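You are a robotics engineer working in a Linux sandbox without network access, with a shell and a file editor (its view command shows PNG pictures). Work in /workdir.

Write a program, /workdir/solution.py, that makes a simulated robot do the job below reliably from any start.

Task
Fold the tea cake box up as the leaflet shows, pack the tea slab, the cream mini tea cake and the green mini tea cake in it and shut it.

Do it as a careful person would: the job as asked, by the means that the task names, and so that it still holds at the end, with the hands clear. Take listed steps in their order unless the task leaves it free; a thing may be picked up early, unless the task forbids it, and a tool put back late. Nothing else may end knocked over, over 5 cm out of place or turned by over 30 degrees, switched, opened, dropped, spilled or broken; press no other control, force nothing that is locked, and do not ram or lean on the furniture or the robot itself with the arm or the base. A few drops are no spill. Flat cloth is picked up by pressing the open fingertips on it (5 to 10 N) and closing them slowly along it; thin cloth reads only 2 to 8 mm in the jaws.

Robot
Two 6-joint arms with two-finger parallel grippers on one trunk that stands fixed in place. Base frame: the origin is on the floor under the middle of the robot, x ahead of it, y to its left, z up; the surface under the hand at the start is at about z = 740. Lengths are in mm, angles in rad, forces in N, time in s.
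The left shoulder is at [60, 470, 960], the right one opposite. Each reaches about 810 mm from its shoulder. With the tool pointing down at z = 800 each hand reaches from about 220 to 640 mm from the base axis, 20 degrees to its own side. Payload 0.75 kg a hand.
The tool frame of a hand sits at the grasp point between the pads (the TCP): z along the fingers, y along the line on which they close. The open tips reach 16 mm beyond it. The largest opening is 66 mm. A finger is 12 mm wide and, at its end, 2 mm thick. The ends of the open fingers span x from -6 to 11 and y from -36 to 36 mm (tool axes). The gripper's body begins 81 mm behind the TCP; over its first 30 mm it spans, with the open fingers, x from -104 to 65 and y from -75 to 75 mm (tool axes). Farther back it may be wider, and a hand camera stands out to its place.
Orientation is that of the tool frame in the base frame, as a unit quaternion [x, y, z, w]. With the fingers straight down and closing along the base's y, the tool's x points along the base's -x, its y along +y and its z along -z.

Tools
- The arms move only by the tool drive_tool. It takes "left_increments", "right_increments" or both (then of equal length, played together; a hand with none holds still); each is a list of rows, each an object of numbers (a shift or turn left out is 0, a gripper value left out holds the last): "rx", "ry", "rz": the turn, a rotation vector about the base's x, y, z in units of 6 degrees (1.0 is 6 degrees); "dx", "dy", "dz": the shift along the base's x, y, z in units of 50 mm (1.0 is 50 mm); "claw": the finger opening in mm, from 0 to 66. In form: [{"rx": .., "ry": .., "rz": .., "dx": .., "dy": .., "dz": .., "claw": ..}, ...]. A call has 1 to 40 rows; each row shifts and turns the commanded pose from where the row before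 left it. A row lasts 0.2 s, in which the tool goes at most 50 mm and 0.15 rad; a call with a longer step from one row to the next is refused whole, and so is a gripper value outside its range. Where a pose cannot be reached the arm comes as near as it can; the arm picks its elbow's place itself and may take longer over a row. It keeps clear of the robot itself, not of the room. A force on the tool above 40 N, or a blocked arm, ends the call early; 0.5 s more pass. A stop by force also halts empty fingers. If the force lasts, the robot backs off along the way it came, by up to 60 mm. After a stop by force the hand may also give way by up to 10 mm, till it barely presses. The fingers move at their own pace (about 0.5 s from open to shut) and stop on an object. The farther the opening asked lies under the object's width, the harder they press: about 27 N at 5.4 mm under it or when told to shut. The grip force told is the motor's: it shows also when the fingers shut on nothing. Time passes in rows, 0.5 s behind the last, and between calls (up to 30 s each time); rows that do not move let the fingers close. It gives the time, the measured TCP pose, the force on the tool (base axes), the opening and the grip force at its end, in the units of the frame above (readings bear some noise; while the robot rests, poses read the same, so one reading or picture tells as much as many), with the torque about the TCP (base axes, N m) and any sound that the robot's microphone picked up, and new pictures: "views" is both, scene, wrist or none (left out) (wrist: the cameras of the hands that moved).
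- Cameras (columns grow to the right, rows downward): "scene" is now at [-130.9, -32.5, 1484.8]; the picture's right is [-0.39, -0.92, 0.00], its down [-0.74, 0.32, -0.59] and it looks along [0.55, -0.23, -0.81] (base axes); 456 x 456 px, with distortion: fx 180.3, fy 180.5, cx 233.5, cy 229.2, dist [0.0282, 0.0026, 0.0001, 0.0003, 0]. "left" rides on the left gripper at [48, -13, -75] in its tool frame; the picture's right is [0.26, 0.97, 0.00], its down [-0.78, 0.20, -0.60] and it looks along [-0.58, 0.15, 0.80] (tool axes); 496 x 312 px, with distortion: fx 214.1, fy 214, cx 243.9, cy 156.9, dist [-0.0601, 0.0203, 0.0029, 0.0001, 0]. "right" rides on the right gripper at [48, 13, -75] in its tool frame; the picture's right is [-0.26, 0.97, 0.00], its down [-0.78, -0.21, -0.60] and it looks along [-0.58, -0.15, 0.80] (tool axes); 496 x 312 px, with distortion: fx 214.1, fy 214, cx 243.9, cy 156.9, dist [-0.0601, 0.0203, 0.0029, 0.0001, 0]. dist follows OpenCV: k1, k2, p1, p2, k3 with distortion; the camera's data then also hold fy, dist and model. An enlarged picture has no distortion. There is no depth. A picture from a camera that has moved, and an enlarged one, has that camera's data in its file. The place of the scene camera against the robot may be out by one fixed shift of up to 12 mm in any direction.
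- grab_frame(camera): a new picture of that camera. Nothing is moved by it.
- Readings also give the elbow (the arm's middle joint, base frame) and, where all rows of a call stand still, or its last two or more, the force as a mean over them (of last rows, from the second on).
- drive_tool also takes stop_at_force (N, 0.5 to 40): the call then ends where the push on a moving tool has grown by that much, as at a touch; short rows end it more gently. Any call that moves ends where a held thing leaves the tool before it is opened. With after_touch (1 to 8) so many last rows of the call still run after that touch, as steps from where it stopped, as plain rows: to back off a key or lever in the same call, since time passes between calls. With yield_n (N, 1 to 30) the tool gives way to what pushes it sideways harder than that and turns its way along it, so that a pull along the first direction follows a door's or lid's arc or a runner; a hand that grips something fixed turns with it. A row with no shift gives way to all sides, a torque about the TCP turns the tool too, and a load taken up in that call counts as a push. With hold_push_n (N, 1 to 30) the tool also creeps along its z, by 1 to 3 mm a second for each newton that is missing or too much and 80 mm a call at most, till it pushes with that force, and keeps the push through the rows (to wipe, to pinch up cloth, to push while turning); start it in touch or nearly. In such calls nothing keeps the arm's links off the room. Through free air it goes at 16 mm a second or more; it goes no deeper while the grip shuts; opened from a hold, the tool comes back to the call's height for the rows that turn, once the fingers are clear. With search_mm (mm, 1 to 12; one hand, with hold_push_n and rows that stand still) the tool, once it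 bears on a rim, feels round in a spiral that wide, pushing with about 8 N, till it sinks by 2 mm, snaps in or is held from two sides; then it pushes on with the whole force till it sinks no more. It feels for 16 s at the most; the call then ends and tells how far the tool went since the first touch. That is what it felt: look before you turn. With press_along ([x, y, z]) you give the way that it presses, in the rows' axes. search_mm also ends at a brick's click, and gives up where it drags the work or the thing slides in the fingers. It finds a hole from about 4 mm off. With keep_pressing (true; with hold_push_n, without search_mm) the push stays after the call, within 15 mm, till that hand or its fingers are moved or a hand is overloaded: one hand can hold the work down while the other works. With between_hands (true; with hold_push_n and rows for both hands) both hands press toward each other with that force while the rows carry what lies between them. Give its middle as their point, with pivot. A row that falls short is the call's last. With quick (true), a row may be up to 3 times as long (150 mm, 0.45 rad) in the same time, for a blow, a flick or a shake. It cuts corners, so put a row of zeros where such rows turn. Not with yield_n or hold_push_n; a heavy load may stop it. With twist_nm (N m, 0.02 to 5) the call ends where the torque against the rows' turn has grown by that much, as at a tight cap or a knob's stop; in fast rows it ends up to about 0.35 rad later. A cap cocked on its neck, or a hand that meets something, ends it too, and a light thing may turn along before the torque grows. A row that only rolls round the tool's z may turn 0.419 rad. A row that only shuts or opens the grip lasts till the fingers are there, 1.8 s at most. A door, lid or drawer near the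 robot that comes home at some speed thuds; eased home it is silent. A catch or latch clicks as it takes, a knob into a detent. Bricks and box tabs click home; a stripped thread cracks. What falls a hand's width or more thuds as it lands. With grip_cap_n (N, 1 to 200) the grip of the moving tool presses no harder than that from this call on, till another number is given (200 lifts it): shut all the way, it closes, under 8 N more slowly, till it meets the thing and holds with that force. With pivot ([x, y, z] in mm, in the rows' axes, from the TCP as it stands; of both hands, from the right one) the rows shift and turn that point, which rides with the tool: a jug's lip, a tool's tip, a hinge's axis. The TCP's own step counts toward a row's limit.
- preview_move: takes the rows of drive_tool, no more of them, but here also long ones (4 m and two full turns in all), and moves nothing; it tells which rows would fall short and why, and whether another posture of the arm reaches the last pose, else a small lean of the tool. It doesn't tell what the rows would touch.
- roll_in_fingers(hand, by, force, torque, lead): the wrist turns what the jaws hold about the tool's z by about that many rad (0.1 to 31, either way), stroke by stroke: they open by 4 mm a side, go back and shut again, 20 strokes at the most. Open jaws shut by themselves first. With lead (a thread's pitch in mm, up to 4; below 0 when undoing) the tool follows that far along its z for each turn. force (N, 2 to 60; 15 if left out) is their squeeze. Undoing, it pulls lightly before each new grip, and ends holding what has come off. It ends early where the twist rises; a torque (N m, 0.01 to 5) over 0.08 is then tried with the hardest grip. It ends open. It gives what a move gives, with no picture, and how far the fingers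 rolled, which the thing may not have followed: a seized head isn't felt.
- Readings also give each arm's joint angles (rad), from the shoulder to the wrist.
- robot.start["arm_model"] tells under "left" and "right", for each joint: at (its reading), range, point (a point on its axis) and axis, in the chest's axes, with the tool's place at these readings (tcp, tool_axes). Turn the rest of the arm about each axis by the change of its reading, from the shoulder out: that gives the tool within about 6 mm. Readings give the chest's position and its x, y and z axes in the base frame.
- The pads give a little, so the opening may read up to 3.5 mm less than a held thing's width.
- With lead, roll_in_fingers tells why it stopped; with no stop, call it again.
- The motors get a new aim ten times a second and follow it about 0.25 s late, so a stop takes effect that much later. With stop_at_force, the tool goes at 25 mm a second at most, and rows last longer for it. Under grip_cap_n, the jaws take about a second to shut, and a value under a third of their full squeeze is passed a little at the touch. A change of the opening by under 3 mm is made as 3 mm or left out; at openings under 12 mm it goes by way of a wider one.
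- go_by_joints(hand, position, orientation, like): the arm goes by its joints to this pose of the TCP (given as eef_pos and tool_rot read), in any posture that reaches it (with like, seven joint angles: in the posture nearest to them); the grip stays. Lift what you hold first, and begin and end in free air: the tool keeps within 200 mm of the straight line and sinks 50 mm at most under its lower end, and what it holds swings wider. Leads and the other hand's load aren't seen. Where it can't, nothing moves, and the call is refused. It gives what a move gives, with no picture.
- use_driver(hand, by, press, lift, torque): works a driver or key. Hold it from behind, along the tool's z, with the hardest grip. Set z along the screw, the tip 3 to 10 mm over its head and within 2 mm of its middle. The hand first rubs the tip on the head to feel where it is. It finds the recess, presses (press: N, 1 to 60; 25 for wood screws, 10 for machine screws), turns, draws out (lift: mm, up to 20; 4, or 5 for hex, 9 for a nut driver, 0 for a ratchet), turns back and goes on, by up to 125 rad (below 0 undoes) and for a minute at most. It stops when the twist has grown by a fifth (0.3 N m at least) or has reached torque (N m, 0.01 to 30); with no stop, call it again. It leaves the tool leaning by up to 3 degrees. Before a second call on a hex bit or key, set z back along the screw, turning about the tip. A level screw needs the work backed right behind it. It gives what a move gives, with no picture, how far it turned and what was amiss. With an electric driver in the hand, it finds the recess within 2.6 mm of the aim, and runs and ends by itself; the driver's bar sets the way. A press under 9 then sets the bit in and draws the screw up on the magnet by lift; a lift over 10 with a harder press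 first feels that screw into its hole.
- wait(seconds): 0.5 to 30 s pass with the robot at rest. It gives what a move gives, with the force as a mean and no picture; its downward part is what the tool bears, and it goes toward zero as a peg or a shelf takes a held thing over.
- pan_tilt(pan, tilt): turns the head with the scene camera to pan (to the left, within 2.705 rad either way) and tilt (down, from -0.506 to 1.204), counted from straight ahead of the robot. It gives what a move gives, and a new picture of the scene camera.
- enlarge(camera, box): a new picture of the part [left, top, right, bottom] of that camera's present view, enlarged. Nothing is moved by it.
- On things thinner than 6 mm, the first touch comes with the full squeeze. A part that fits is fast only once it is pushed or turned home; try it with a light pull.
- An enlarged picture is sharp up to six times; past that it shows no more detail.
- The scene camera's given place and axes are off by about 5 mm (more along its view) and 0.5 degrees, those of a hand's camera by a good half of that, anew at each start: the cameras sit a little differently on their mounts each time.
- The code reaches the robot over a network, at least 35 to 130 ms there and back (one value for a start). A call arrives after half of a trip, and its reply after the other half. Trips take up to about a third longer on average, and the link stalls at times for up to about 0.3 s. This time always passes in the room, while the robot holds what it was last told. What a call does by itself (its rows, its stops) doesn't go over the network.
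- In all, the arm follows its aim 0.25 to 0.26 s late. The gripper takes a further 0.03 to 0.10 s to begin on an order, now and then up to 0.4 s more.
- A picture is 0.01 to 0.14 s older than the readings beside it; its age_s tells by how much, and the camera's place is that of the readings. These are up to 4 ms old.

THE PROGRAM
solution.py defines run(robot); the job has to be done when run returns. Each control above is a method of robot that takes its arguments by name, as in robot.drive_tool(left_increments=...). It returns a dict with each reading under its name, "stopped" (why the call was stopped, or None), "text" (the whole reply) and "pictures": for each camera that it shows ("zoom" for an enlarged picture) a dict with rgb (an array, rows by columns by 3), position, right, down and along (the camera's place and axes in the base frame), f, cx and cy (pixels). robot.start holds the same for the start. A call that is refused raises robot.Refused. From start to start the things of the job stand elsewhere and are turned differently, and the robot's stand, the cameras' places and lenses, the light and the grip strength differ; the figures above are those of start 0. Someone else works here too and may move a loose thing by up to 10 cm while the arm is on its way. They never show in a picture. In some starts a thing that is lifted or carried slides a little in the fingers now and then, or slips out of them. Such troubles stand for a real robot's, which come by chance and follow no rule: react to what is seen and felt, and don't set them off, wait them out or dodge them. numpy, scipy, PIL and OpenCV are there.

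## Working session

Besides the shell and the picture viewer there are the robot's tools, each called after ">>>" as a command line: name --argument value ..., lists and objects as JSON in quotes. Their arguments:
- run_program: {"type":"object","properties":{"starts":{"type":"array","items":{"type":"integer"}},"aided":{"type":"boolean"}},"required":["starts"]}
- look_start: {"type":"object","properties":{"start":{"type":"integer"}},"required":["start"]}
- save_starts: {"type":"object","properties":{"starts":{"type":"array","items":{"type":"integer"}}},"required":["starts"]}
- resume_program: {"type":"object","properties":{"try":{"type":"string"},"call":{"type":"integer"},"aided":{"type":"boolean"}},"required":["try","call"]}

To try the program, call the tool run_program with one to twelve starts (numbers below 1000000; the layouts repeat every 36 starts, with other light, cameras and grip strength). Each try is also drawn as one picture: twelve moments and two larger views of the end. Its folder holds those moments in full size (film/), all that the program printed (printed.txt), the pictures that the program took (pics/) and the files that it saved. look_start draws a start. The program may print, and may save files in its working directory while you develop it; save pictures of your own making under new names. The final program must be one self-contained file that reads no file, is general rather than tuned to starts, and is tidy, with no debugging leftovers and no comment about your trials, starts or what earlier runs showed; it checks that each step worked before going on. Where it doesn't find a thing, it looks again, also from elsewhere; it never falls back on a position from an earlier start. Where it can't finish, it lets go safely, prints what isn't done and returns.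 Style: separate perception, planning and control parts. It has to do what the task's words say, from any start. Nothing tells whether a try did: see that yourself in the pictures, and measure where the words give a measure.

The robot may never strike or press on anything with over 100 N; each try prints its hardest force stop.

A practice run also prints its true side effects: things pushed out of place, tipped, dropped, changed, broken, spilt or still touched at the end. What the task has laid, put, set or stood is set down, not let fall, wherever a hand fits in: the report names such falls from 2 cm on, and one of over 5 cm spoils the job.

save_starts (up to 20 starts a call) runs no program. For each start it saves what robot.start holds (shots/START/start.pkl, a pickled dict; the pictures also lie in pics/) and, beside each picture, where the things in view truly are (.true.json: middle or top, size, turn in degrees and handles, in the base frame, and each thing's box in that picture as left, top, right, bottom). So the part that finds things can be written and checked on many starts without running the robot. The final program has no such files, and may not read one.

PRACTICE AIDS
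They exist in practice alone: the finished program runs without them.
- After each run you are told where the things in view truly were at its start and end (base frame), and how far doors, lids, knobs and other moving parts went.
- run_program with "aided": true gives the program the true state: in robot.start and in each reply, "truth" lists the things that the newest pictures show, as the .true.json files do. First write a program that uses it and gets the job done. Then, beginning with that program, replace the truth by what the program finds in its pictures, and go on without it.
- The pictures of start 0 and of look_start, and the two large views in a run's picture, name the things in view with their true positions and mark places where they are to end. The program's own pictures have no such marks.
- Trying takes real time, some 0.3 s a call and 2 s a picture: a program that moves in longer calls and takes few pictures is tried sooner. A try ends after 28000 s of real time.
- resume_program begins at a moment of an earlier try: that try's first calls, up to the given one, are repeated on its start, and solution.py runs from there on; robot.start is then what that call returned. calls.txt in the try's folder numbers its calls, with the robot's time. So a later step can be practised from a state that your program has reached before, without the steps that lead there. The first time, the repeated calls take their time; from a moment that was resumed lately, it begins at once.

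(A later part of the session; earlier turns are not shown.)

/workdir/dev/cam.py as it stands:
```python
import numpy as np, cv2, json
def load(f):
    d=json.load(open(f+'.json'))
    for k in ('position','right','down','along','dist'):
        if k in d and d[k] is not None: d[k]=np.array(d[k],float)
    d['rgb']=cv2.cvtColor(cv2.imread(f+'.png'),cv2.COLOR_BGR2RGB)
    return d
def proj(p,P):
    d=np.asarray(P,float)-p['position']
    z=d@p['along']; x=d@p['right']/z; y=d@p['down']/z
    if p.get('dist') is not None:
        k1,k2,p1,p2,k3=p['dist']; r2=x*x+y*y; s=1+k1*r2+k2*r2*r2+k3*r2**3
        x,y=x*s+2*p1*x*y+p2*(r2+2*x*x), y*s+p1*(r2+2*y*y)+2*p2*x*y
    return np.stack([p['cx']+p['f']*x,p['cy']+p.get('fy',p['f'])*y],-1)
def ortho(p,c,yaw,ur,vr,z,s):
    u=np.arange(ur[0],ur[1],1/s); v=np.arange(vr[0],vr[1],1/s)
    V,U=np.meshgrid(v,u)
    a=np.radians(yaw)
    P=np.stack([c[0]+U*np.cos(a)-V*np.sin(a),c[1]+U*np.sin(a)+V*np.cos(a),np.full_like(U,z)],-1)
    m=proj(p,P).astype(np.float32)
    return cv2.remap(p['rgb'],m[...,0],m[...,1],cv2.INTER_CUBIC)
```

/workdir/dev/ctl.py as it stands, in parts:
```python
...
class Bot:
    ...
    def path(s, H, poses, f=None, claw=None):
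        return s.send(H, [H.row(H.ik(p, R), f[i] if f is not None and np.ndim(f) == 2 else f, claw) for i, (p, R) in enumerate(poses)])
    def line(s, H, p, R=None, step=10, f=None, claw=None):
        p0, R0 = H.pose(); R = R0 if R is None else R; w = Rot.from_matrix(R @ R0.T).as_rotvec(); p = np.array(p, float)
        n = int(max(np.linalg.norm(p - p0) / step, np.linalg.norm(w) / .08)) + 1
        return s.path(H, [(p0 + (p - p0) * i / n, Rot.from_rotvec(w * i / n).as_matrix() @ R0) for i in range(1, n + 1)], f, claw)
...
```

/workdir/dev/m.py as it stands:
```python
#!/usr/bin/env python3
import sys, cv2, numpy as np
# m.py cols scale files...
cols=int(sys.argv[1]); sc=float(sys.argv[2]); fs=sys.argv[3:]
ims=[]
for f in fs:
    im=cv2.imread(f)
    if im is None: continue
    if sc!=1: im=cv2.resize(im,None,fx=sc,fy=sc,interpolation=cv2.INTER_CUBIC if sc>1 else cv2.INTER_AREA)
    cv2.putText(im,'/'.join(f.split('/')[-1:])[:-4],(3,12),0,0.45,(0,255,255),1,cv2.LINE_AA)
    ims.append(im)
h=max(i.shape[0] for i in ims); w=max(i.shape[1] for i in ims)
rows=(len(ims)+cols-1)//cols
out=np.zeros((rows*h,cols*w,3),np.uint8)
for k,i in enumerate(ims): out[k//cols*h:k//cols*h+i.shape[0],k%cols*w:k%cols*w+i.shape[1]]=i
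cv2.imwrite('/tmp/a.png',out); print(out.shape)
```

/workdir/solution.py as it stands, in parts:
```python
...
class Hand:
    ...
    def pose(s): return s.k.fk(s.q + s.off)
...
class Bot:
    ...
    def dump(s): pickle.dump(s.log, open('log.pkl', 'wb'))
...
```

View /tmp/a.png

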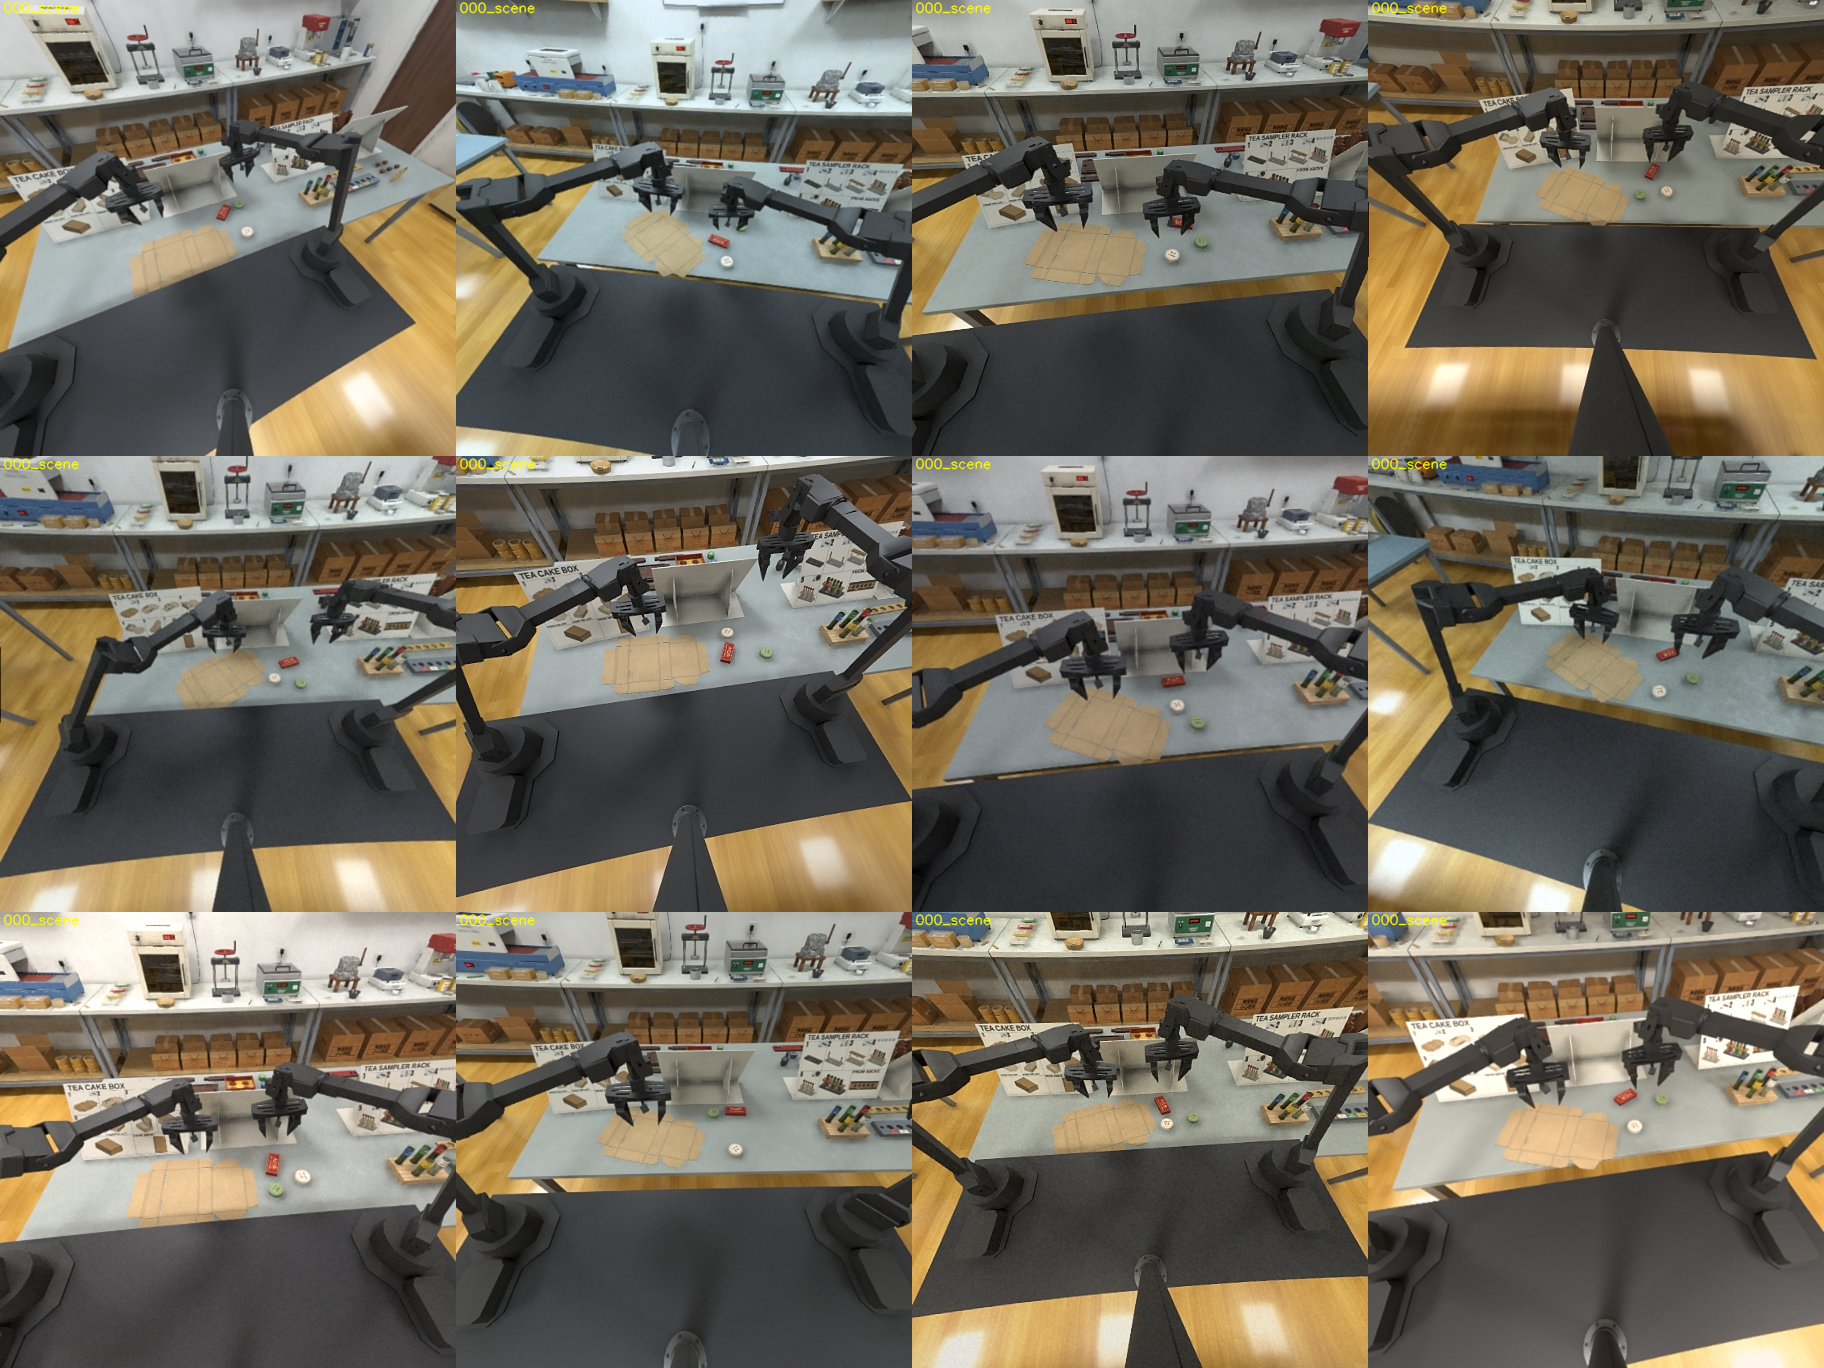

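```bash
cd /workdir; python3 - <<'E'
import sys; sys.path.insert(0,'dev')
from cam import *
out=[]
for s in range(12):
    p=load(f'shots/{s}/pics/000_scene')
    im=ortho(p,(0,0),0,(100,850),(-600,700),740,0.45)[::-1,::-1].copy()
    im=cv2.cvtColor(im,cv2.COLOR_RGB2BGR)
    for x in range(200,850,100):
        v=int((850-x)*.45); cv2.line(im,(0,v),(im.shape[1],v),(0,0,255),1); cv2.putText(im,str(x),(0,v),0,.35,(0,255,255))
    for y in range(-400,700,200):
        u=int((700-y)*.45); cv2.line(im,(u,0),(u,400),(255,0,0) if y else (0,255,0),1)
    cv2.imwrite(f'/tmp/o{s:02d}.png',im)
E
python3 dev/m.py 3 1 /tmp/o[01]?.png
```

```text
(1352, 1755, 3)
```

View /tmp/a.png

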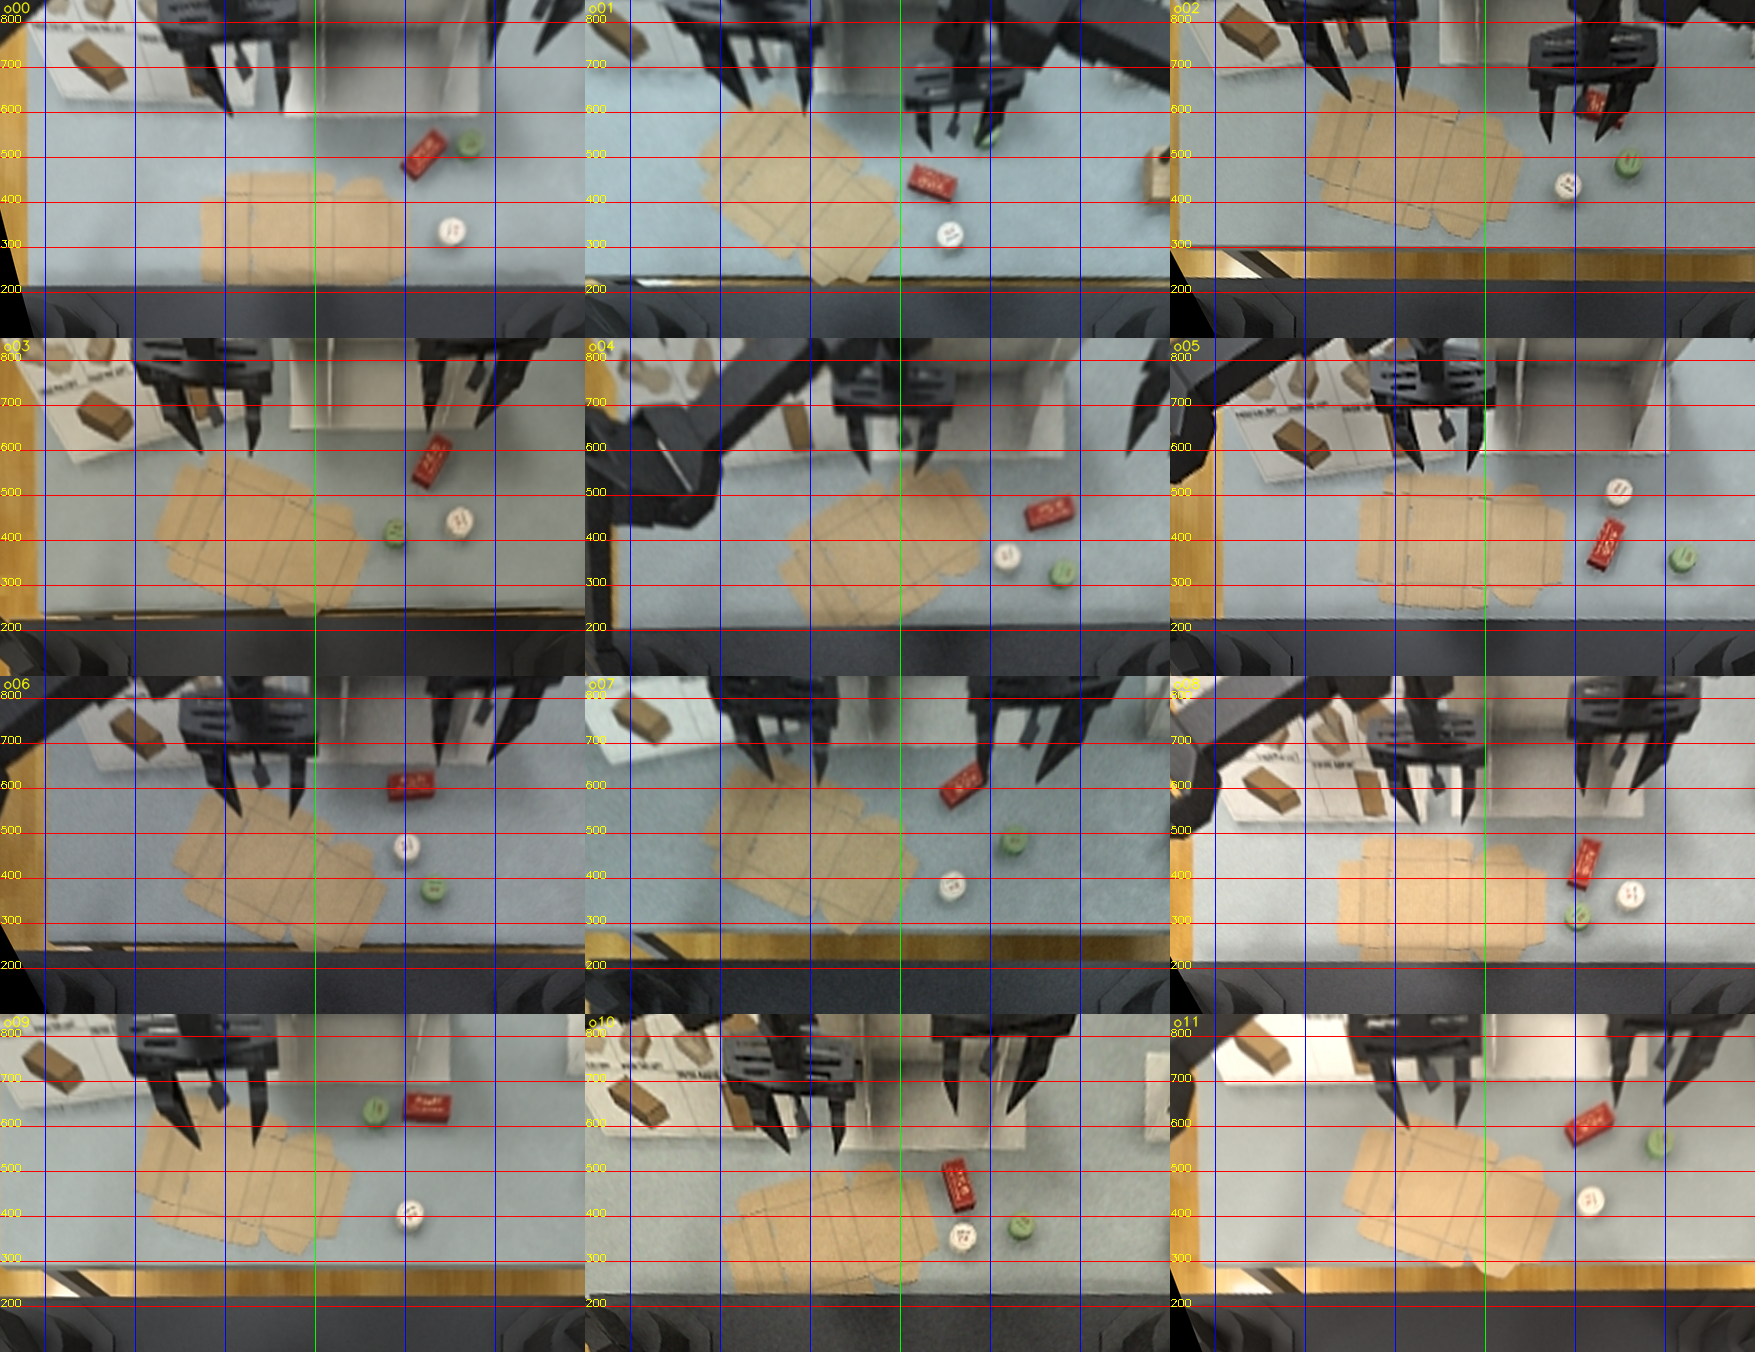

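```bash
cd /workdir
cat > dev/kin.py <<'E'
import numpy as np
from scipy.spatial.transform import Rotation

X, Y, Z = np.eye(3)
TABLE = 740.0


def vec(*values):
    return np.array(values, float)


def unit(v):
    return np.asarray(v, float) / np.linalg.norm(v)


def sind(degrees):
    return np.sin(np.radians(degrees))


def cosd(degrees):
    return np.cos(np.radians(degrees))


def turn(axis, angle):
    """Rotation matrix for `angle` (rad) about a unit axis."""
    x, y, z = axis
    cross = np.array([[0, -z, y], [z, 0, -x], [-y, x, 0]], float)
    return np.eye(3) + np.sin(angle) * cross + (1 - np.cos(angle)) * cross @ cross


def turnd(axis, degrees):
    return turn(axis, np.radians(degrees))


def rotvec(matrix):
    return Rotation.from_matrix(matrix).as_rotvec()


def from_rotvec(vector):
    return Rotation.from_rotvec(vector).as_matrix()


class Kinematics:
    """Forward and closed-form inverse kinematics of one six-joint arm."""

    LIMITS = np.array([[-3.054, 3.054], [-1.815, 1.221], [0.035, 3.106],
                       [-3.054, 3.054], [-1.832, 2.199], [-3.054, 3.054]])
    UPPER, OFFSET, FORE, HAND = 300.0, 59.55, 300.0, 199.7

    def __init__(self, side):
        self.side = side
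        self.shoulder = vec(60, 470 * side, 960)
        elbow = self.shoulder + vec(self.OFFSET, 0, self.UPPER)
        wrist = elbow + self.FORE * Z
        self.points = np.array([self.shoulder, self.shoulder, elbow, wrist, wrist, wrist])
        self.axes = np.array([-side * Z, Y, Y, -side * Z, Y, -side * Z])
        self.tcp = wrist + self.HAND * Z

    def chain(self, q):
        """TCP position, tool axes, and each joint's point and axis."""
        rot, shift, points, axes = np.eye(3), np.zeros(3), [], []
        for point, axis, angle in zip(self.points, self.axes, q):
            points.append(rot @ point + shift)
            axes.append(rot @ axis)
            step = turn(axis, angle)
            shift = shift + rot @ (point - step @ point)
            rot = rot @ step
        return rot @ self.tcp + shift, rot, np.array(points), np.array(axes)

    def forward(self, q):
        return self.chain(q)[:2]

    def torques(self, q, force):
        """Joint torques (N m) that make the TCP push with `force`."""
        tcp, _, points, axes = self.chain(q)
        return np.cross(axes, tcp - points) @ force / 1000

    def inverse(self, position, rot, near=None):
        """Joint angles for a pose, and by how many mm the pose lies out of reach."""
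        wrist = position - rot[:, 2] * self.HAND - self.shoulder
        upper = np.hypot(self.OFFSET, self.UPPER)
        crook = np.arctan2(self.OFFSET, self.UPPER)
        span = np.linalg.norm(wrist)
        bend = np.arccos(np.clip((span ** 2 - upper ** 2 - self.FORE ** 2) / (2 * upper * self.FORE), -1, 1))
        waist = -self.side * np.arctan2(wrist[1], wrist[0])
        lift = (np.arctan2(np.hypot(*wrist[:2]), wrist[2]) - crook
                - np.arctan2(self.FORE * np.sin(bend), upper + self.FORE * np.cos(bend)))
        m = (turn(self.axes[0], waist) @ turn(Y, lift + bend + crook)).T @ rot
        q = vec(waist, lift, bend + crook, -self.side * np.arctan2(m[1, 2], m[0, 2]),
                np.arccos(np.clip(m[2, 2], -1, 1)), -self.side * np.arctan2(m[2, 1], -m[2, 0]))
        flipped = (q * [1, 1, 1, 1, -1, 1] + np.pi * vec(1, 1, 1, 2, 1, 2)) % (2 * np.pi) - np.pi
        if near is not None and abs(flipped - near).sum() < abs(q - near).sum():
            q = flipped
        return q, span - upper - self.FORE

E
cat > dev/con.py <<'E'

class Trouble(Exception):
    """A step did not go as planned."""


DOWN = np.diag([-1.0, 1.0, -1.0])


def attitude(heading, lean, roll=0.0):
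    """Tool axes: fingers leaning `lean` degrees from straight down toward the compass
    `heading`, hand camera on the underside, then rolled about the fingers."""
    return turnd(Z, heading) @ turnd(Y, -lean) @ DOWN @ turnd(Z, roll)


class Hand:
    """One arm. Turns poses into drive rows, making up for its soft, sticky joints."""

    JOINTS = [0, 1, 3, 4, 5, 6]
    SLACK = vec(5.5, 11.5, 10, 4, 3.5, 5.5) / 1000
    STIFFNESS = vec(69, 230, 225, 70, 40, 10)

    def __init__(self, name, reading):
        self.name = name
        self.kin = Kinematics(1 if name == 'left' else -1)
        self.fix_shift, self.fix_rot = np.zeros(3), np.eye(3)
        self.tip = vec(2.5, 0, 16)
        self.rows = []
        self.restart(reading)

    def note(self, reading):
        self.read_rot = Rotation.from_quat(reading[self.name + '_tool_rot']).as_matrix()
        self.read_position = np.array(reading[self.name + '_eef_pos'], float)
        near = np.array(reading[self.name + '_joint angles'])[self.JOINTS]
        self.read_q = self.kin.inverse(self.read_position, self.read_rot, near)[0]
        self.opening = reading[self.name + '_opening']

    def restart(self, reading):
        """Take the measured pose as the commanded one, as the robot does after a stop."""
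        self.note(reading)
        self.q, self.sent = self.read_q, self.read_q
        self.drag, self.bias, self.force = np.zeros(6), np.zeros(6), np.zeros(3)
        self.rows = []

    def pose_at(self, q):
        position, rot = self.kin.forward(q)
        true_rot = rot @ self.fix_rot
        return position + rot @ self.fix_shift + true_rot @ self.tip, true_rot

    def aim(self):
        return self.pose_at(self.q)

    def where(self):
        return self.pose_at(self.read_q)

    def solve(self, point, rot, near=None):
        read_rot = rot @ self.fix_rot.T
        q, short = self.kin.inverse(point - rot @ self.tip - read_rot @ self.fix_shift, read_rot, near)
        if short > -3 or (q < self.kin.LIMITS[:, 0] + 0.03).any() or (q > self.kin.LIMITS[:, 1] - 0.03).any():
            raise Trouble(f'the {self.name} hand cannot reach {np.round(point)}')
        return q

    def step(self, q, force=None, claw=None):
        """Queue the row that takes the joints to `q` while the tool pushes with `force`."""
        if force is not None:
            self.force = np.array(force, float)
        self.drag = np.clip(self.drag + (q - self.q) / 0.002, -1, 1)
        self.q = q
        sent = q + self.bias + self.SLACK * self.drag + self.kin.torques(q, self.force) / self.STIFFNESS
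        (p0, r0), (p1, r1) = self.kin.forward(self.sent), self.kin.forward(sent)
        self.sent = sent
        shift, spin = p1 - p0, rotvec(r1 @ r0.T)
        parts = int(max(np.linalg.norm(shift) / 48, np.linalg.norm(spin) / 0.145)) + 1
        row = dict(zip(('dx', 'dy', 'dz', 'rx', 'ry', 'rz'),
                       map(float, np.r_[shift / 50, np.degrees(spin) / 6] / parts)))
        if claw is not None:
            row['claw'] = float(claw)
        self.rows += [row] * parts

    def to(self, point, rot=None, force=None, claw=None):
        self.step(self.solve(point, self.aim()[1] if rot is None else rot, self.q), force, claw)

    def line(self, point, rot=None, pace=15.0, force=None, claw=None, rows=1):
        """Queue a straight move at `pace` mm a row; the push changes evenly on the way."""
        p0, r0 = self.aim()
        f0 = self.force
        f1 = f0 if force is None else np.array(force, float)
        spin = np.zeros(3) if rot is None else rotvec(rot @ r0.T)
        count = max(rows, int(max(np.linalg.norm(point - p0) / pace, np.linalg.norm(spin) / 0.09)) + 1)
        for t in np.arange(1, count + 1) / count:
            self.to(p0 + (point - p0) * t, from_rotvec(spin * t) @ r0, f0 + (f1 - f0) * t, claw)

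    def shift(self, by, **how):
        self.line(self.aim()[0] + by, **how)

    def swing(self, point, rot, claw=None):
        """Queue a move through free air along a straight line in joint space."""
        q0, q1 = self.q, self.solve(point, rot)
        poses = [self.kin.forward(q0 + (q1 - q0) * t) for t in np.linspace(0, 1, 11)]
        count = 2 + int(10 * max(max(np.linalg.norm(a[0] - b[0]) / 35, np.linalg.norm(rotvec(a[1] @ b[1].T)) / 0.125)
                                 for a, b in zip(poses, poses[1:])))
        for t in np.arange(1, count + 1) / count:
            self.step(q0 + (q1 - q0) * t, np.zeros(3), claw)

    def trim(self):
        """Queue rows that take out what is left between the planned and the measured joints."""
        q, error = self.q, self.q - self.read_q
        self.bias = self.bias + 0.8 * error
        self.q = q - error * (abs(error) > 0.002)
        self.step(q)
        self.step(q)


class Driver:
    """Plays the rows that the hands have queued."""

    def __init__(self, robot):
        self.robot = robot
        self.reading = robot.start
        self.left, self.right = self.hands = [Hand(name, robot.start) for name in ('left', 'right')]
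        self.sounds = ''

    def go(self, **options):
        while any(hand.rows for hand in self.hands):
            count = min(40, max(len(hand.rows) for hand in self.hands))
            rows = {}
            for hand in self.hands:
                if hand.rows:
                    rows[hand.name + '_increments'] = (hand.rows + [{'dx': 0.0}] * count)[:count]
                    hand.rows = hand.rows[count:]
            self.reading = reading = self.robot.drive_tool(**rows, **options)
            self.sounds += ''.join(str(value) for key, value in reading.items() if 'sound' in key)
            for hand in self.hands:
                hand.note(reading)
            if reading['stopped'] or any('reach' in key for key in reading):
                print('!!', reading['text'][:600])
                for hand in self.hands:
                    hand.restart(reading)
                raise Trouble(f"a move was cut short ({reading['stopped']})")

    def settle(self, *hands):
        self.go()
        for hand in hands:
            hand.trim()
        self.go()

E
cat > dev/dbg.py <<'E'
import cv2, json, pickle
np.set_printoptions(precision=1, suppress=True, linewidth=170)
def save(name, pic):
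    cv2.imwrite(name + '.png', cv2.cvtColor(pic['rgb'], cv2.COLOR_RGB2BGR))
    json.dump({k: (v.tolist() if hasattr(v, 'tolist') else v) for k, v in pic.items() if k != 'rgb'}, open(name + '.json', 'w'))
SHORT = {'left side': 'FS', 'right side': 'NS', 'left front ear': 'Ffe', 'right front ear': 'Nfe', 'left back ear': 'Fbe', 'right back ear': 'Nbe', 'front wall': 'fw', 'wall top': 'top', 'inner wall': 'inn', 'back wall': 'bw', 'lid': 'lid', 'left lid wing': 'Fw', 'right lid wing': 'Nw', 'lid flap': 'flap'}
class Dbg:
    def __init__(s, d):
        s.d = d; s.robot = d.robot; s.n = 0; s.last = {}; s.ang = {}; s.pic = d.reading.get('pictures', {}).get('scene'); s.c = None; s.calls = 0
        s.take(d.reading)
    def take(s, r):
        for t in r.get('truth') or []:
            if t['name'] == 'tea cake box': s.c = vec(*t['centre'][:2], TABLE); s.yaw = (t['yaw'] % 360) - 180; s.tilt = t['tilt']; s.Rb = turnd(Z, s.yaw)
            elif 'now' in t and t['name'][13:] in SHORT: s.ang[SHORT[t['name'][13:]]] = t['now']
    def state(s, all=False):
        s.take(s.d.reading)
        now = dict(s.ang, box=(*s.c[:2].astype(int).tolist(), s.yaw, s.tilt))
        o = ' '.join(f'{k}={v}' for k, v in now.items() if all or (v != s.last.get(k) if k == 'box' else abs(v - s.last.get(k, 0)) > .6))
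        for k, v in now.items():
            if k == 'box' or abs(v - s.last.get(k, 0)) > .6: s.last[k] = v
        snd, s.d.sounds = s.d.sounds, ''
        return o + (' SOUND ' + snd if snd else '')
    def rep(s, H, tag=''):
        s.d.go(); st = s.state()
        print(tag, H.name[0], s.Rb.T @ (H.where()[0] - s.c), 'e', s.Rb.T @ (H.where()[0] - H.aim()[0]), 'F', np.round(s.d.reading[H.name + '_force']).astype(int), st)
    def head(s, pan=0.15, tilt=0.95):
        r = s.robot.pan_tilt(pan=pan, tilt=tilt); s.pic = r['pictures']['scene']; s.take(r)
    def zoom(s, P, w=45):
        s.d.go()
        p = s.pic; d = np.array(P) - p['position']; z = d @ p['along']
        u, v = p['cx'] + p['f'] * (d @ p['right']) / z, p['cy'] + p['f'] * (d @ p['down']) / z
        r = s.robot.enlarge(camera='scene', box=[int(u - w), int(v - w), int(u + w), int(v + w)]); save(f'z{s.n:02d}', r['pictures']['zoom']); s.n += 1; s.take(r)
    def wrist(s, H):
        s.d.go()
        r = s.robot.grab_frame(camera=H.name); save(f'z{s.n:02d}', r['pictures'][H.name]); s.n += 1; s.take(r)
E
cat > dev/e7.py <<'E'
def run(robot):
    d = Driver(robot); L, R = d.hands; g = Dbg(d); g.head()
    W = lambda *p: g.c + g.Rb @ vec(*p)
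    def hold(H, x, y, rot, F=12):
        H.tip = vec(7.5, 0, 16)
        H.swing(W(x, y, 40), g.Rb @ rot, claw=66); d.settle(H)
        H.line(W(x, y, 3), pace=6); H.shift(0 * Z, force=-F * Z, rows=3); g.rep(H, 'hold')
    def crease(H, hinge, u, r, rot, tip, claw, F=6):
        H.tip = tip; rot = g.Rb @ rot; u = g.Rb @ u; h = W(*hinge, 0)
        H.swing(h + u * (r + 8) + 70 * Z, rot, claw=claw); H.line(h + u * (r + 8) + 14 * Z); d.settle(H); g.wrist(H)
        H.line(h + u * (r + 8) - 3 * Z, pace=3); g.rep(H, 'down')
        h[2] = H.where()[0][2]
        H.to(h + u * (r + 8), force=-2 * Z)
        H.line(h + u * r, force=-F * u - 1 * Z, rows=4); H.shift(0 * Z, force=-F * u, rows=2); g.rep(H, 'in')
        ray = lambda a: u * cosd(a) + Z * sind(a)
        for A in ([1, 2, 3, 4.5, 6], [8, 10, 13, 16], [20, 24, 28], [33, 38, 44], [50, 56, 63, 70]):
            for a in A: H.to(h + r * ray(a), force=-F * ray(a))
            g.rep(H, f'arc{a}')
        H.line(h + (r + 14) * ray(70), force=(0, 0, 0), rows=2); H.line(h + (r + 14) * ray(40)); H.line(h + (r + 10) * ray(0) + 4 * Z); g.rep(H, 'off')
        P = lambda a: h + (u * (r * cosd(a) - 1) + Z * max(4, r * sind(a) - 12) if a < 90 else (r - 12) * ray(a) - u + Z * 4 * (a - 90) / 90)
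        for A in (range(10, 61, 10), range(70, 121, 10), range(130, 171, 10)):
            for a in A: H.to(P(a))
            g.rep(H, f'push{a}')
        H.line(P(180), force=-5 * Z, rows=2); g.rep(H, 'flat'); g.zoom(W(0, 0, 20))
        for a in range(170, 59, -15): H.to(P(a), force=(0, 0, 0))
        H.shift(12 * u + 60 * Z); g.rep(H, 'done')
    hold(R, 0, -20, attitude(90, 48))
    crease(L, (-96.5, 30), -X, 50.5, turnd(Y, -8) @ attitude(-90, 42), vec(7.5, -31.5, 16), 66)
    L.shift(60 * Y + 40 * Z); d.go()
    R.shift(0 * Z, force=-12 * Z - 0 * X); 
    # drag toward the robot
    R.shift(-45 * X, pace=5); g.rep(R, 'drag'); R.shift(0 * X, force=(0, 0, 0), rows=2); R.shift(20 * Z); g.rep(R, 'up')
    hold(R, 0, -20, attitude(90, 48))
    crease(L, (96.5, 30), X, 50.5, turnd(Y, 8) @ attitude(-90, 42), vec(7.5, 31.5, 16), 66)
    g.zoom(W(0, 0, 20))
E
cat > dev/b.sh <<'E'
#!/bin/sh
cd /workdir; cat dev/kin.py dev/con.py dev/dbg.py dev/$1.py > solution.py
E
chmod +x dev/b.sh; dev/b.sh e7; python3 - <<'E'
import sys; sys.path.insert(0,'/workdir')
from solution import *
print(attitude(90,48)); print(attitude(-90,42)); print(turnd(Y,8)@attitude(-90,42))
for s,p,R in ((-1,vec(394,84,743),attitude(90,48)),(1,vec(240,134,743),turnd(Y,-8)@attitude(-90,42)),(1,vec(500,134,743),turnd(Y,8)@attitude(-90,42))):
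    k=Kinematics(s); q,sh=k.inverse(p,R); print(np.degrees(q),sh,k.forward(q)[0], abs(k.forward(q)[1]-R).max())
E
```

```text
[[-0.  -1.   0. ]
 [-0.7  0.   0.7]
 [-0.7  0.  -0.7]]
[[-0.   1.   0. ]
 [ 0.7  0.  -0.7]
 [-0.7  0.  -0.7]]
[[-0.1  1.  -0.1]
 [ 0.7  0.  -0.7]
 [-0.7 -0.1 -0.7]]
[ 50.5  59.5  68.4  69.6  30.3 -95.6] -73.86282136056172 [394.  84. 743.] 2.607537028864776e-16
[ 51.8  31.2 139.  143.9  34.4 176.7] -338.92262658923624 [240. 134. 743.] 2.220446049250313e-16
[  23.7   54.    77.3   56.2   51.9 -100.9] -97.85415494375616 [500. 134. 743.] 1.3877787807814457e-16
```

```bash
cd /workdir; cat > /tmp/q.py <<'E'
import sys; sys.path.insert(0,'/workdir')
from solution import *
np.set_printoptions(precision=0,suppress=True,linewidth=200)
def show(tag,s,R,tip,pts):
    k=Kinematics(s); o=[]
    for p in pts:
        q,sh=k.inverse(vec(*p)-R@tip,R); o.append(f'{np.degrees(q[3:])}{sh:.0f}')
    print(tag,*o)
for yc in (30,100):
  for xc in (410,):
    for lean in (20,30):
        for s,hd,dy in ((1,-90,30),(-1,90,-30)):
            for side in (-1,1):
                R=turnd(Y,8*side)@attitude(hd,lean,180)
                tip=vec(-2.5,-31.5*side*s,16)
                show(f'yc{yc} lean{lean} hand{s} side{side}',s,R,tip,[(xc+side*x,yc+dy,740+z) for x,z in ((155,0),(96,50),(55,5))])
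E
python3 /tmp/q.py
```

```text
yc30 lean20 hand1 side-1 [ 12.  17. 137.]-213 [ 12.  29. 132.]-179 [ 16.  27. 124.]-155
yc30 lean20 hand1 side1 [ 21.  83. 124.]-0 [ 23.  66. 120.]-47 [ 25.  54. 117.]-80
yc30 lean20 hand-1 side-1 [  5.  24. 148.]-161 [  8.  35. 140.]-130 [ 10.  34. 134.]-108
yc30 lean20 hand-1 side1 [ 21.  82. 128.]35 [ 21.  76. 130.]-9 [ 23.  61. 126.]-40
yc30 lean30 hand1 side-1 [77. 10. 70.]-241 [ 42.  20. 101.]-206 [49. 21. 90.]-178
yc30 lean30 hand1 side1 [ 32.  66. 112.]-20 [ 35.  57. 109.]-70 [ 40.  47. 103.]-103
yc30 lean30 hand-1 side-1 [ 42.  12. 110.]-189 [ 29.  23. 118.]-158 [ 35.  23. 109.]-133
yc30 lean30 hand-1 side1 [ 29.  76. 124.]13 [ 32.  62. 119.]-33 [ 36.  50. 114.]-64
yc100 lean20 hand1 side-1 [ 31.  11. 113.]-272 [ 20.  24. 118.]-232 [ 26.  22. 108.]-205
yc100 lean20 hand1 side1 [ 23.  67. 111.]-36 [ 24.  61. 111.]-86 [ 28.  50. 107.]-122
yc100 lean20 hand-1 side-1 [  1.  34. 155.]-97 [  4.  44. 147.]-70 [  6.  44. 143.]-51
yc100 lean20 hand-1 side1 [ 20.  81. 133.]81 [ 19.  84. 138.]40 [ 19.  79. 139.]12
yc100 lean30 hand1 side-1 [105.  14.  35.]-296 [57. 20. 79.]-256 [64. 21. 68.]-224
yc100 lean30 hand1 side1 [ 35.  61. 100.]-53 [37. 55. 99.]-106 [43. 46. 92.]-142
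yc100 lean30 hand-1 side-1 [ 18.  19. 137.]-127 [ 18.  30. 134.]-100 [ 22.  30. 127.]-77
yc100 lean30 hand-1 side1 [ 28.  74. 128.]57 [ 27.  76. 134.]13 [ 30.  60. 128.]-15
```

```bash
cd /workdir; cat > dev/body.py <<'E'

class Body:
    """The room that a hand takes up, as blocks in its tool frame."""

    def __init__(self, side, opening=66.0):
        half = opening / 2
        blocks = [(-20, 30, -75, 75, -104, -75), (-116, -38, -22, 22, -138, -93), (-40, 36, -36, 36, -225, -104),
                  (36, 64, -13 * side - 12, -13 * side + 12, -94, -70)]
        for x0, x1, inner, outer, z0, z1 in ((-7, 10, -1, 5, 4, 16), (-13, 13, 0, 11, -11, 4), (-21, 17, 1, 20, -32, -11),
                                             (-27, 24, 3, 26, -75, -32)):
            blocks += [(x0, x1, half + inner, half + outer, z0, z1), (x0, x1, -half - outer, -half - inner, z0, z1)]
        blocks = np.array(blocks, float)
        self.low, self.high = blocks[:, ::2], blocks[:, 1::2]
        points = []
        for low, high in zip(self.low, self.high):
            axes = [np.linspace(a, b, 2 + int((b - a) / 25)) for a, b in zip(low, high)]
            points.append(np.stack(np.meshgrid(*axes), -1).reshape(-1, 3))
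        self.points = np.vstack(points)

    def gap(self, pose, points):
        """Least distance from the hand at `pose` (TCP, axes) to the points."""
        local = ((points - pose[0]) @ pose[1])[:, None]
        over = np.maximum(self.low - local, local - self.high)
        return (np.linalg.norm(np.maximum(over, 0), axis=2) + np.minimum(over.max(2), 0)).min()

    def placed(self, pose):
        return self.points @ pose[1].T + pose[0]

E
python3 - <<'E'
s=open('/workdir/dev/dbg.py').read()
s+='''
def tcp(H, q):
    p, r = H.pose_at(q); return p - r @ H.tip, r
_step, _go = Hand.step, Driver.go
def step(self, q, force=None, claw=None):
    n = len(self.rows); _step(self, q, force, claw)
    self.claw = claw if claw is not None else getattr(self, 'claw', 66)
    self.trace = getattr(self, 'trace', []) + [(q, self.claw)] * (len(self.rows) - n)
def go(self, **o):
    T = [getattr(h, 'trace', []) or [(h.q, getattr(h, 'claw', 66))] for h in self.hands]
    if any(h.rows for h in self.hands):
        m = [1e3, 1e3, 1e3, 1e3]
        for i in range(max(map(len, T))):
            S = [t[min(i, len(t) - 1)] for t in T]
            B = [Body(h.kin.side, c) for h, (q, c) in zip(self.hands, S)]; P = [tcp(h, q) for h, (q, c) in zip(self.hands, S)]
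            pts = [b.placed(p) for b, p in zip(B, P)]; A = np.vstack(pts)
            m[0] = min(m[0], B[0].gap(P[0], pts[1]), B[1].gap(P[1], pts[0]))
            m[1] = min(m[1], np.maximum(A[:, 0] - 185, A[:, 2] - 833).min())
            m[2] = min(m[2], *[np.degrees(abs(q[4])) for h, (q, c) in zip(self.hands, S) if h.rows])
            m[3] = min(m[3], *[p[b.points[:, 2] < -69][:, 2].min() - TABLE for p, b in zip(pts, B)])
        w = [f'{n}={v:.0f}' for n, v, lim in zip(('hands', 'plate', 'J5', 'low'), m, (20, 12, 15, 25)) if v < lim]
        if w: print('   near:', *w)
    for h in self.hands: h.trace = []
    _go(self, **o)
Hand.step, Driver.go = step, go
'''
open('/workdir/dev/dbg.py','w').write(s)
E
cat > dev/b.sh <<'E'
#!/bin/sh
cd /workdir; cat dev/kin.py dev/body.py dev/con.py dev/dbg.py dev/$1.py > solution.py
E
cat > dev/dry.py <<'E'
# dry run with a perfect kinematic robot: checks reach, clearances, code errors
import sys, pickle, json, glob, os; sys.path.insert(0,'/workdir')
import solution as S, numpy as np
from scipy.spatial.transform import Rotation as Rot
os.makedirs('/tmp/dry',exist_ok=True); os.chdir('/tmp/dry')
class Fake:
    class Refused(Exception): pass
    def __init__(s,n,box=None):
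        s.start=pickle.load(open(f'/workdir/shots/{n}/start.pkl','rb')); s.t=0
        d=json.load(open(f'/workdir/shots/{n}/pics/000_scene.true.json')); s.start['truth']=d if isinstance(d,list) else d.get('things',d)
        if box:
            for t in s.start['truth']:
                if t['name']=='tea cake box': t['centre'][:2]=box[:2]; t['yaw']=180+box[2]
        s.r=dict(s.start,stopped=None); s.calls=0
        for h in ('left','right'): s.r[h+'_joint angles']=np.array(s.r[h+'_joint angles'],float)
    def drive_tool(s,**k):
        s.calls+=1; s.r=dict(s.r)
        for h,g in (('left',1),('right',-1)):
            rows=k.get(h+'_increments') or []
            p=np.array(s.r[h+'_eef_pos'],float); R=Rot.from_quat(s.r[h+'_tool_rot']); q=s.r[h+'_joint angles'][S.Hand.JOINTS]
            for w in rows:
                p=p+50*np.array([w.get(a,0) for a in ('dx','dy','dz')]); R=Rot.from_rotvec(np.radians(6)*np.array([w.get(a,0) for a in ('rx','ry','rz')]))*R
                q=S.Kinematics(g).inverse(p,R.as_matrix(),q)[0]
                if 'claw' in w: s.r[h+'_opening']=w['claw']
            s.r[h+'_eef_pos']=p; s.r[h+'_tool_rot']=R.as_quat(); s.r[h+'_joint angles']=np.insert(q,2,0)
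            if rows: n=len(rows)
        s.t+=n*.2+.6; return s.r
    def pan_tilt(s,**k): return s.r
    def wait(s,**k): return s.r
    def grab_frame(s,**k): return s.r
    def enlarge(s,**k): return dict(s.r,pictures=dict(zoom=s.r['pictures']['scene']))
S.Hand.SLACK=S.Hand.SLACK*0; S.Hand.STIFFNESS=S.Hand.STIFFNESS*1e6
if hasattr(S,'Dbg') and '-v' not in sys.argv:
    S.Dbg.rep=lambda s,H,tag='':(s.d.go(),print(tag,end='; '))
a=[v for v in sys.argv[1:] if v!='-v']
f=Fake(int(a[0]),[float(v) for v in a[1:]]); S.run(f); print('\ncalls',f.calls,'time',f.t)
E
cat > dev/e7.py <<'E'
def run(robot):
    d = Driver(robot); L, R = d.hands; g = Dbg(d); g.head()
    W = lambda *p: g.c + g.Rb @ vec(*p)
    def park(H):
        H.shift(vec(0, 30 * H.kin.side, 60), pace=25); H.swing(vec(380, g.c[1] + 200 * H.kin.side, 880), attitude(-90 * H.kin.side, 10, 180))
    def hold(H, x, y, lean=28, F=12):
        H.tip = vec(-2.5, 0, 16)
        H.swing(W(x, y, 70), g.Rb @ attitude(-90 * H.kin.side, lean, 180), claw=66); H.line(W(x, y, 15)); d.settle(H)
        H.line(W(x, y, 3), pace=6); H.shift(0 * Z, force=-F * Z, rows=3); g.rep(H, 'hold')
    def crease(H, hinge, u, r, rot, tip, claw, F=6):
        H.tip = tip; rot = g.Rb @ rot; u = g.Rb @ u; h = W(*hinge, 0)
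        H.swing(h + u * (r + 8) + 70 * Z, rot, claw=claw); H.line(h + u * (r + 8) + 14 * Z); d.settle(H); g.wrist(H)
        H.line(h + u * (r + 8) - 3 * Z, pace=3); g.rep(H, 'down')
        h[2] = H.where()[0][2]
        H.to(h + u * (r + 8), force=-2 * Z)
        H.line(h + u * r, force=-F * u - 1 * Z, rows=4); H.shift(0 * Z, force=-F * u, rows=2); g.rep(H, 'in')
        ray = lambda a: u * cosd(a) + Z * sind(a)
        for A in ([1, 2, 3, 4.5, 6], [8, 10, 13, 16], [20, 24, 28], [33, 38, 44], [50, 56, 63, 70]):
            for a in A: H.to(h + r * ray(a), force=-F * ray(a))
            g.rep(H, f'arc{a}')
        H.line(h + (r + 14) * ray(70), force=(0, 0, 0), rows=2); H.line(h + (r + 14) * ray(40)); H.line(h + (r + 10) * ray(0) + 4 * Z); g.rep(H, 'off')
        P = lambda a: h + (u * (r * cosd(a) - 1) + Z * max(4, r * sind(a) - 12) if a < 90 else (r - 12) * ray(a) - u + Z * 4 * (a - 90) / 90)
        for A in (range(10, 61, 10), range(70, 121, 10), range(130, 171, 10)):
            for a in A: H.to(P(a))
            g.rep(H, f'push{a}')
        H.line(P(180), force=-5 * Z, rows=2); g.rep(H, 'flat'); g.zoom(W(0, 0, 20))
        for a in range(170, 59, -15): H.to(P(a), force=(0, 0, 0))
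        H.shift(12 * u + 60 * Z); g.rep(H, 'done')
    park(L); park(R); d.go()
    hold(L, 0, 20)
    L.shift(12 * X, pace=4); g.rep(L, 'drag')
    crease(R, (-96.5, -30), -X, 50.5, turnd(Y, -8) @ attitude(90, 22, 180), vec(-2.5, -31.5, 16), 66)
    park(R); d.go()
    L.shift(-50 * X, pace=5); g.rep(L, 'drag'); L.shift(0 * X, force=(0, 0, 0), rows=2); L.shift(20 * Z); g.rep(L, 'up'); park(L); d.go()
    hold(R, 0, -20)
    crease(L, (96.5, 30), X, 50.5, turnd(Y, 8) @ attitude(-90, 22, 180), vec(-2.5, -31.5, 16), 66)
    g.zoom(W(0, 0, 20))
E
dev/b.sh e7; python3 - <<'E'
import sys; sys.path.insert(0,'/workdir')
from solution import *
print(attitude(90,22,180)[:,1], attitude(-90,22,180)[:,1])
E
python3 dev/dry.py 5
```

```text
[1. 0. 0.] [-1. -0.  0.]
hold; drag;    near: plate=-4
   near: plate=-4
   near: plate=-6
down;    near: plate=-6
in;    near: plate=2
arc6;    near: plate=2
arc16;    near: plate=6
arc28; arc44; arc70;    near: plate=-8
off;    near: plate=4
push60; push120; push170; flat; done; drag; up; hold; down; in; arc6; arc16; arc28; arc44; arc70; off; push60; push120;    near: hands=17
push170;    near: hands=17
flat;    near: hands=17
done; 
calls 42 time 78.6
```

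```bash
cd /workdir; python3 - <<'E'
s=open('dev/e7.py').read()
i=s.index("    park(L); park(R); d.go()")
s=s[:i]+'''    def lift(H): H.shift(0 * X, force=(0, 0, 0), rows=2); H.shift(20 * Z); g.rep(H, 'up'); park(H); d.go()
    park(L); park(R); d.go()
    hold(R, 0, -20)
    R.shift(-35 * X, pace=5); g.rep(R, 'drag')
    crease(L, (96.5, 30), X, 50.5, turnd(Y, 8) @ attitude(-90, 22, 180), vec(-2.5, -31.5, 16), 66)
    park(L); d.go()
    R.shift(70 * X, pace=5); g.rep(R, 'drag'); lift(R)
    hold(L, 0, 20)
    crease(R, (-96.5, -30), -X, 50.5, turnd(Y, -8) @ attitude(90, 22, 180), vec(-2.5, -31.5, 16), 66)
    g.zoom(W(0, 0, 20))
'''
open('dev/e7.py','w').write(s)
E
dev/b.sh e7; python3 dev/dry.py 5 420 104 0
```

```text
hold; drag; down; in; arc6; arc16; arc28; arc44; arc70; off; push60; push120; push170; flat; done; Traceback (most recent call last):
  File "/workdir/dev/dry.py", line 36, in <module>
    f=Fake(int(a[0]),[float(v) for v in a[1:]]); S.run(f); print('\ncalls',f.calls,'time',f.t)
                                                 ~~~~~^^^
  File "/workdir/solution.py", line 363, in run
    R.shift(70 * X, pace=5); g.rep(R, 'drag'); lift(R)
    ~~~~~~~^^^^^^^^^^^^^^^^
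  File "/workdir/solution.py", line 216, in shift
    self.line(self.aim()[0] + by, **how)
    ~~~~~~~~~^^^^^^^^^^^^^^^^^^^^^^^^^^^
  File "/workdir/solution.py", line 213, in line
    self.to(p0 + (point - p0) * t, from_rotvec(spin * t) @ r0, f0 + (f1 - f0) * t, claw)
    ~~~~~~~^^^^^^^^^^^^^^^^^^^^^^^^^^^^^^^^^^^^^^^^^^^^^^^^^^^^^^^^^^^^^^^^^^^^^^^^^^^^^
  File "/workdir/solution.py", line 203, in to
    self.step(self.solve(point, self.aim()[1] if rot is None else rot, self.q), force, claw)
              ~~~~~~~~~~^^^^^^^^^^^^^^^^^^^^^^^^^^^^^^^^^^^^^^^^^^^^^^^^^^^^^^
  File "/workdir/solution.py", line 182, in solve
    raise Trouble(f'the {self.name} hand cannot reach {np.round(point)}')
solution.Trouble: the right hand cannot reach [436.  84. 743.]
```

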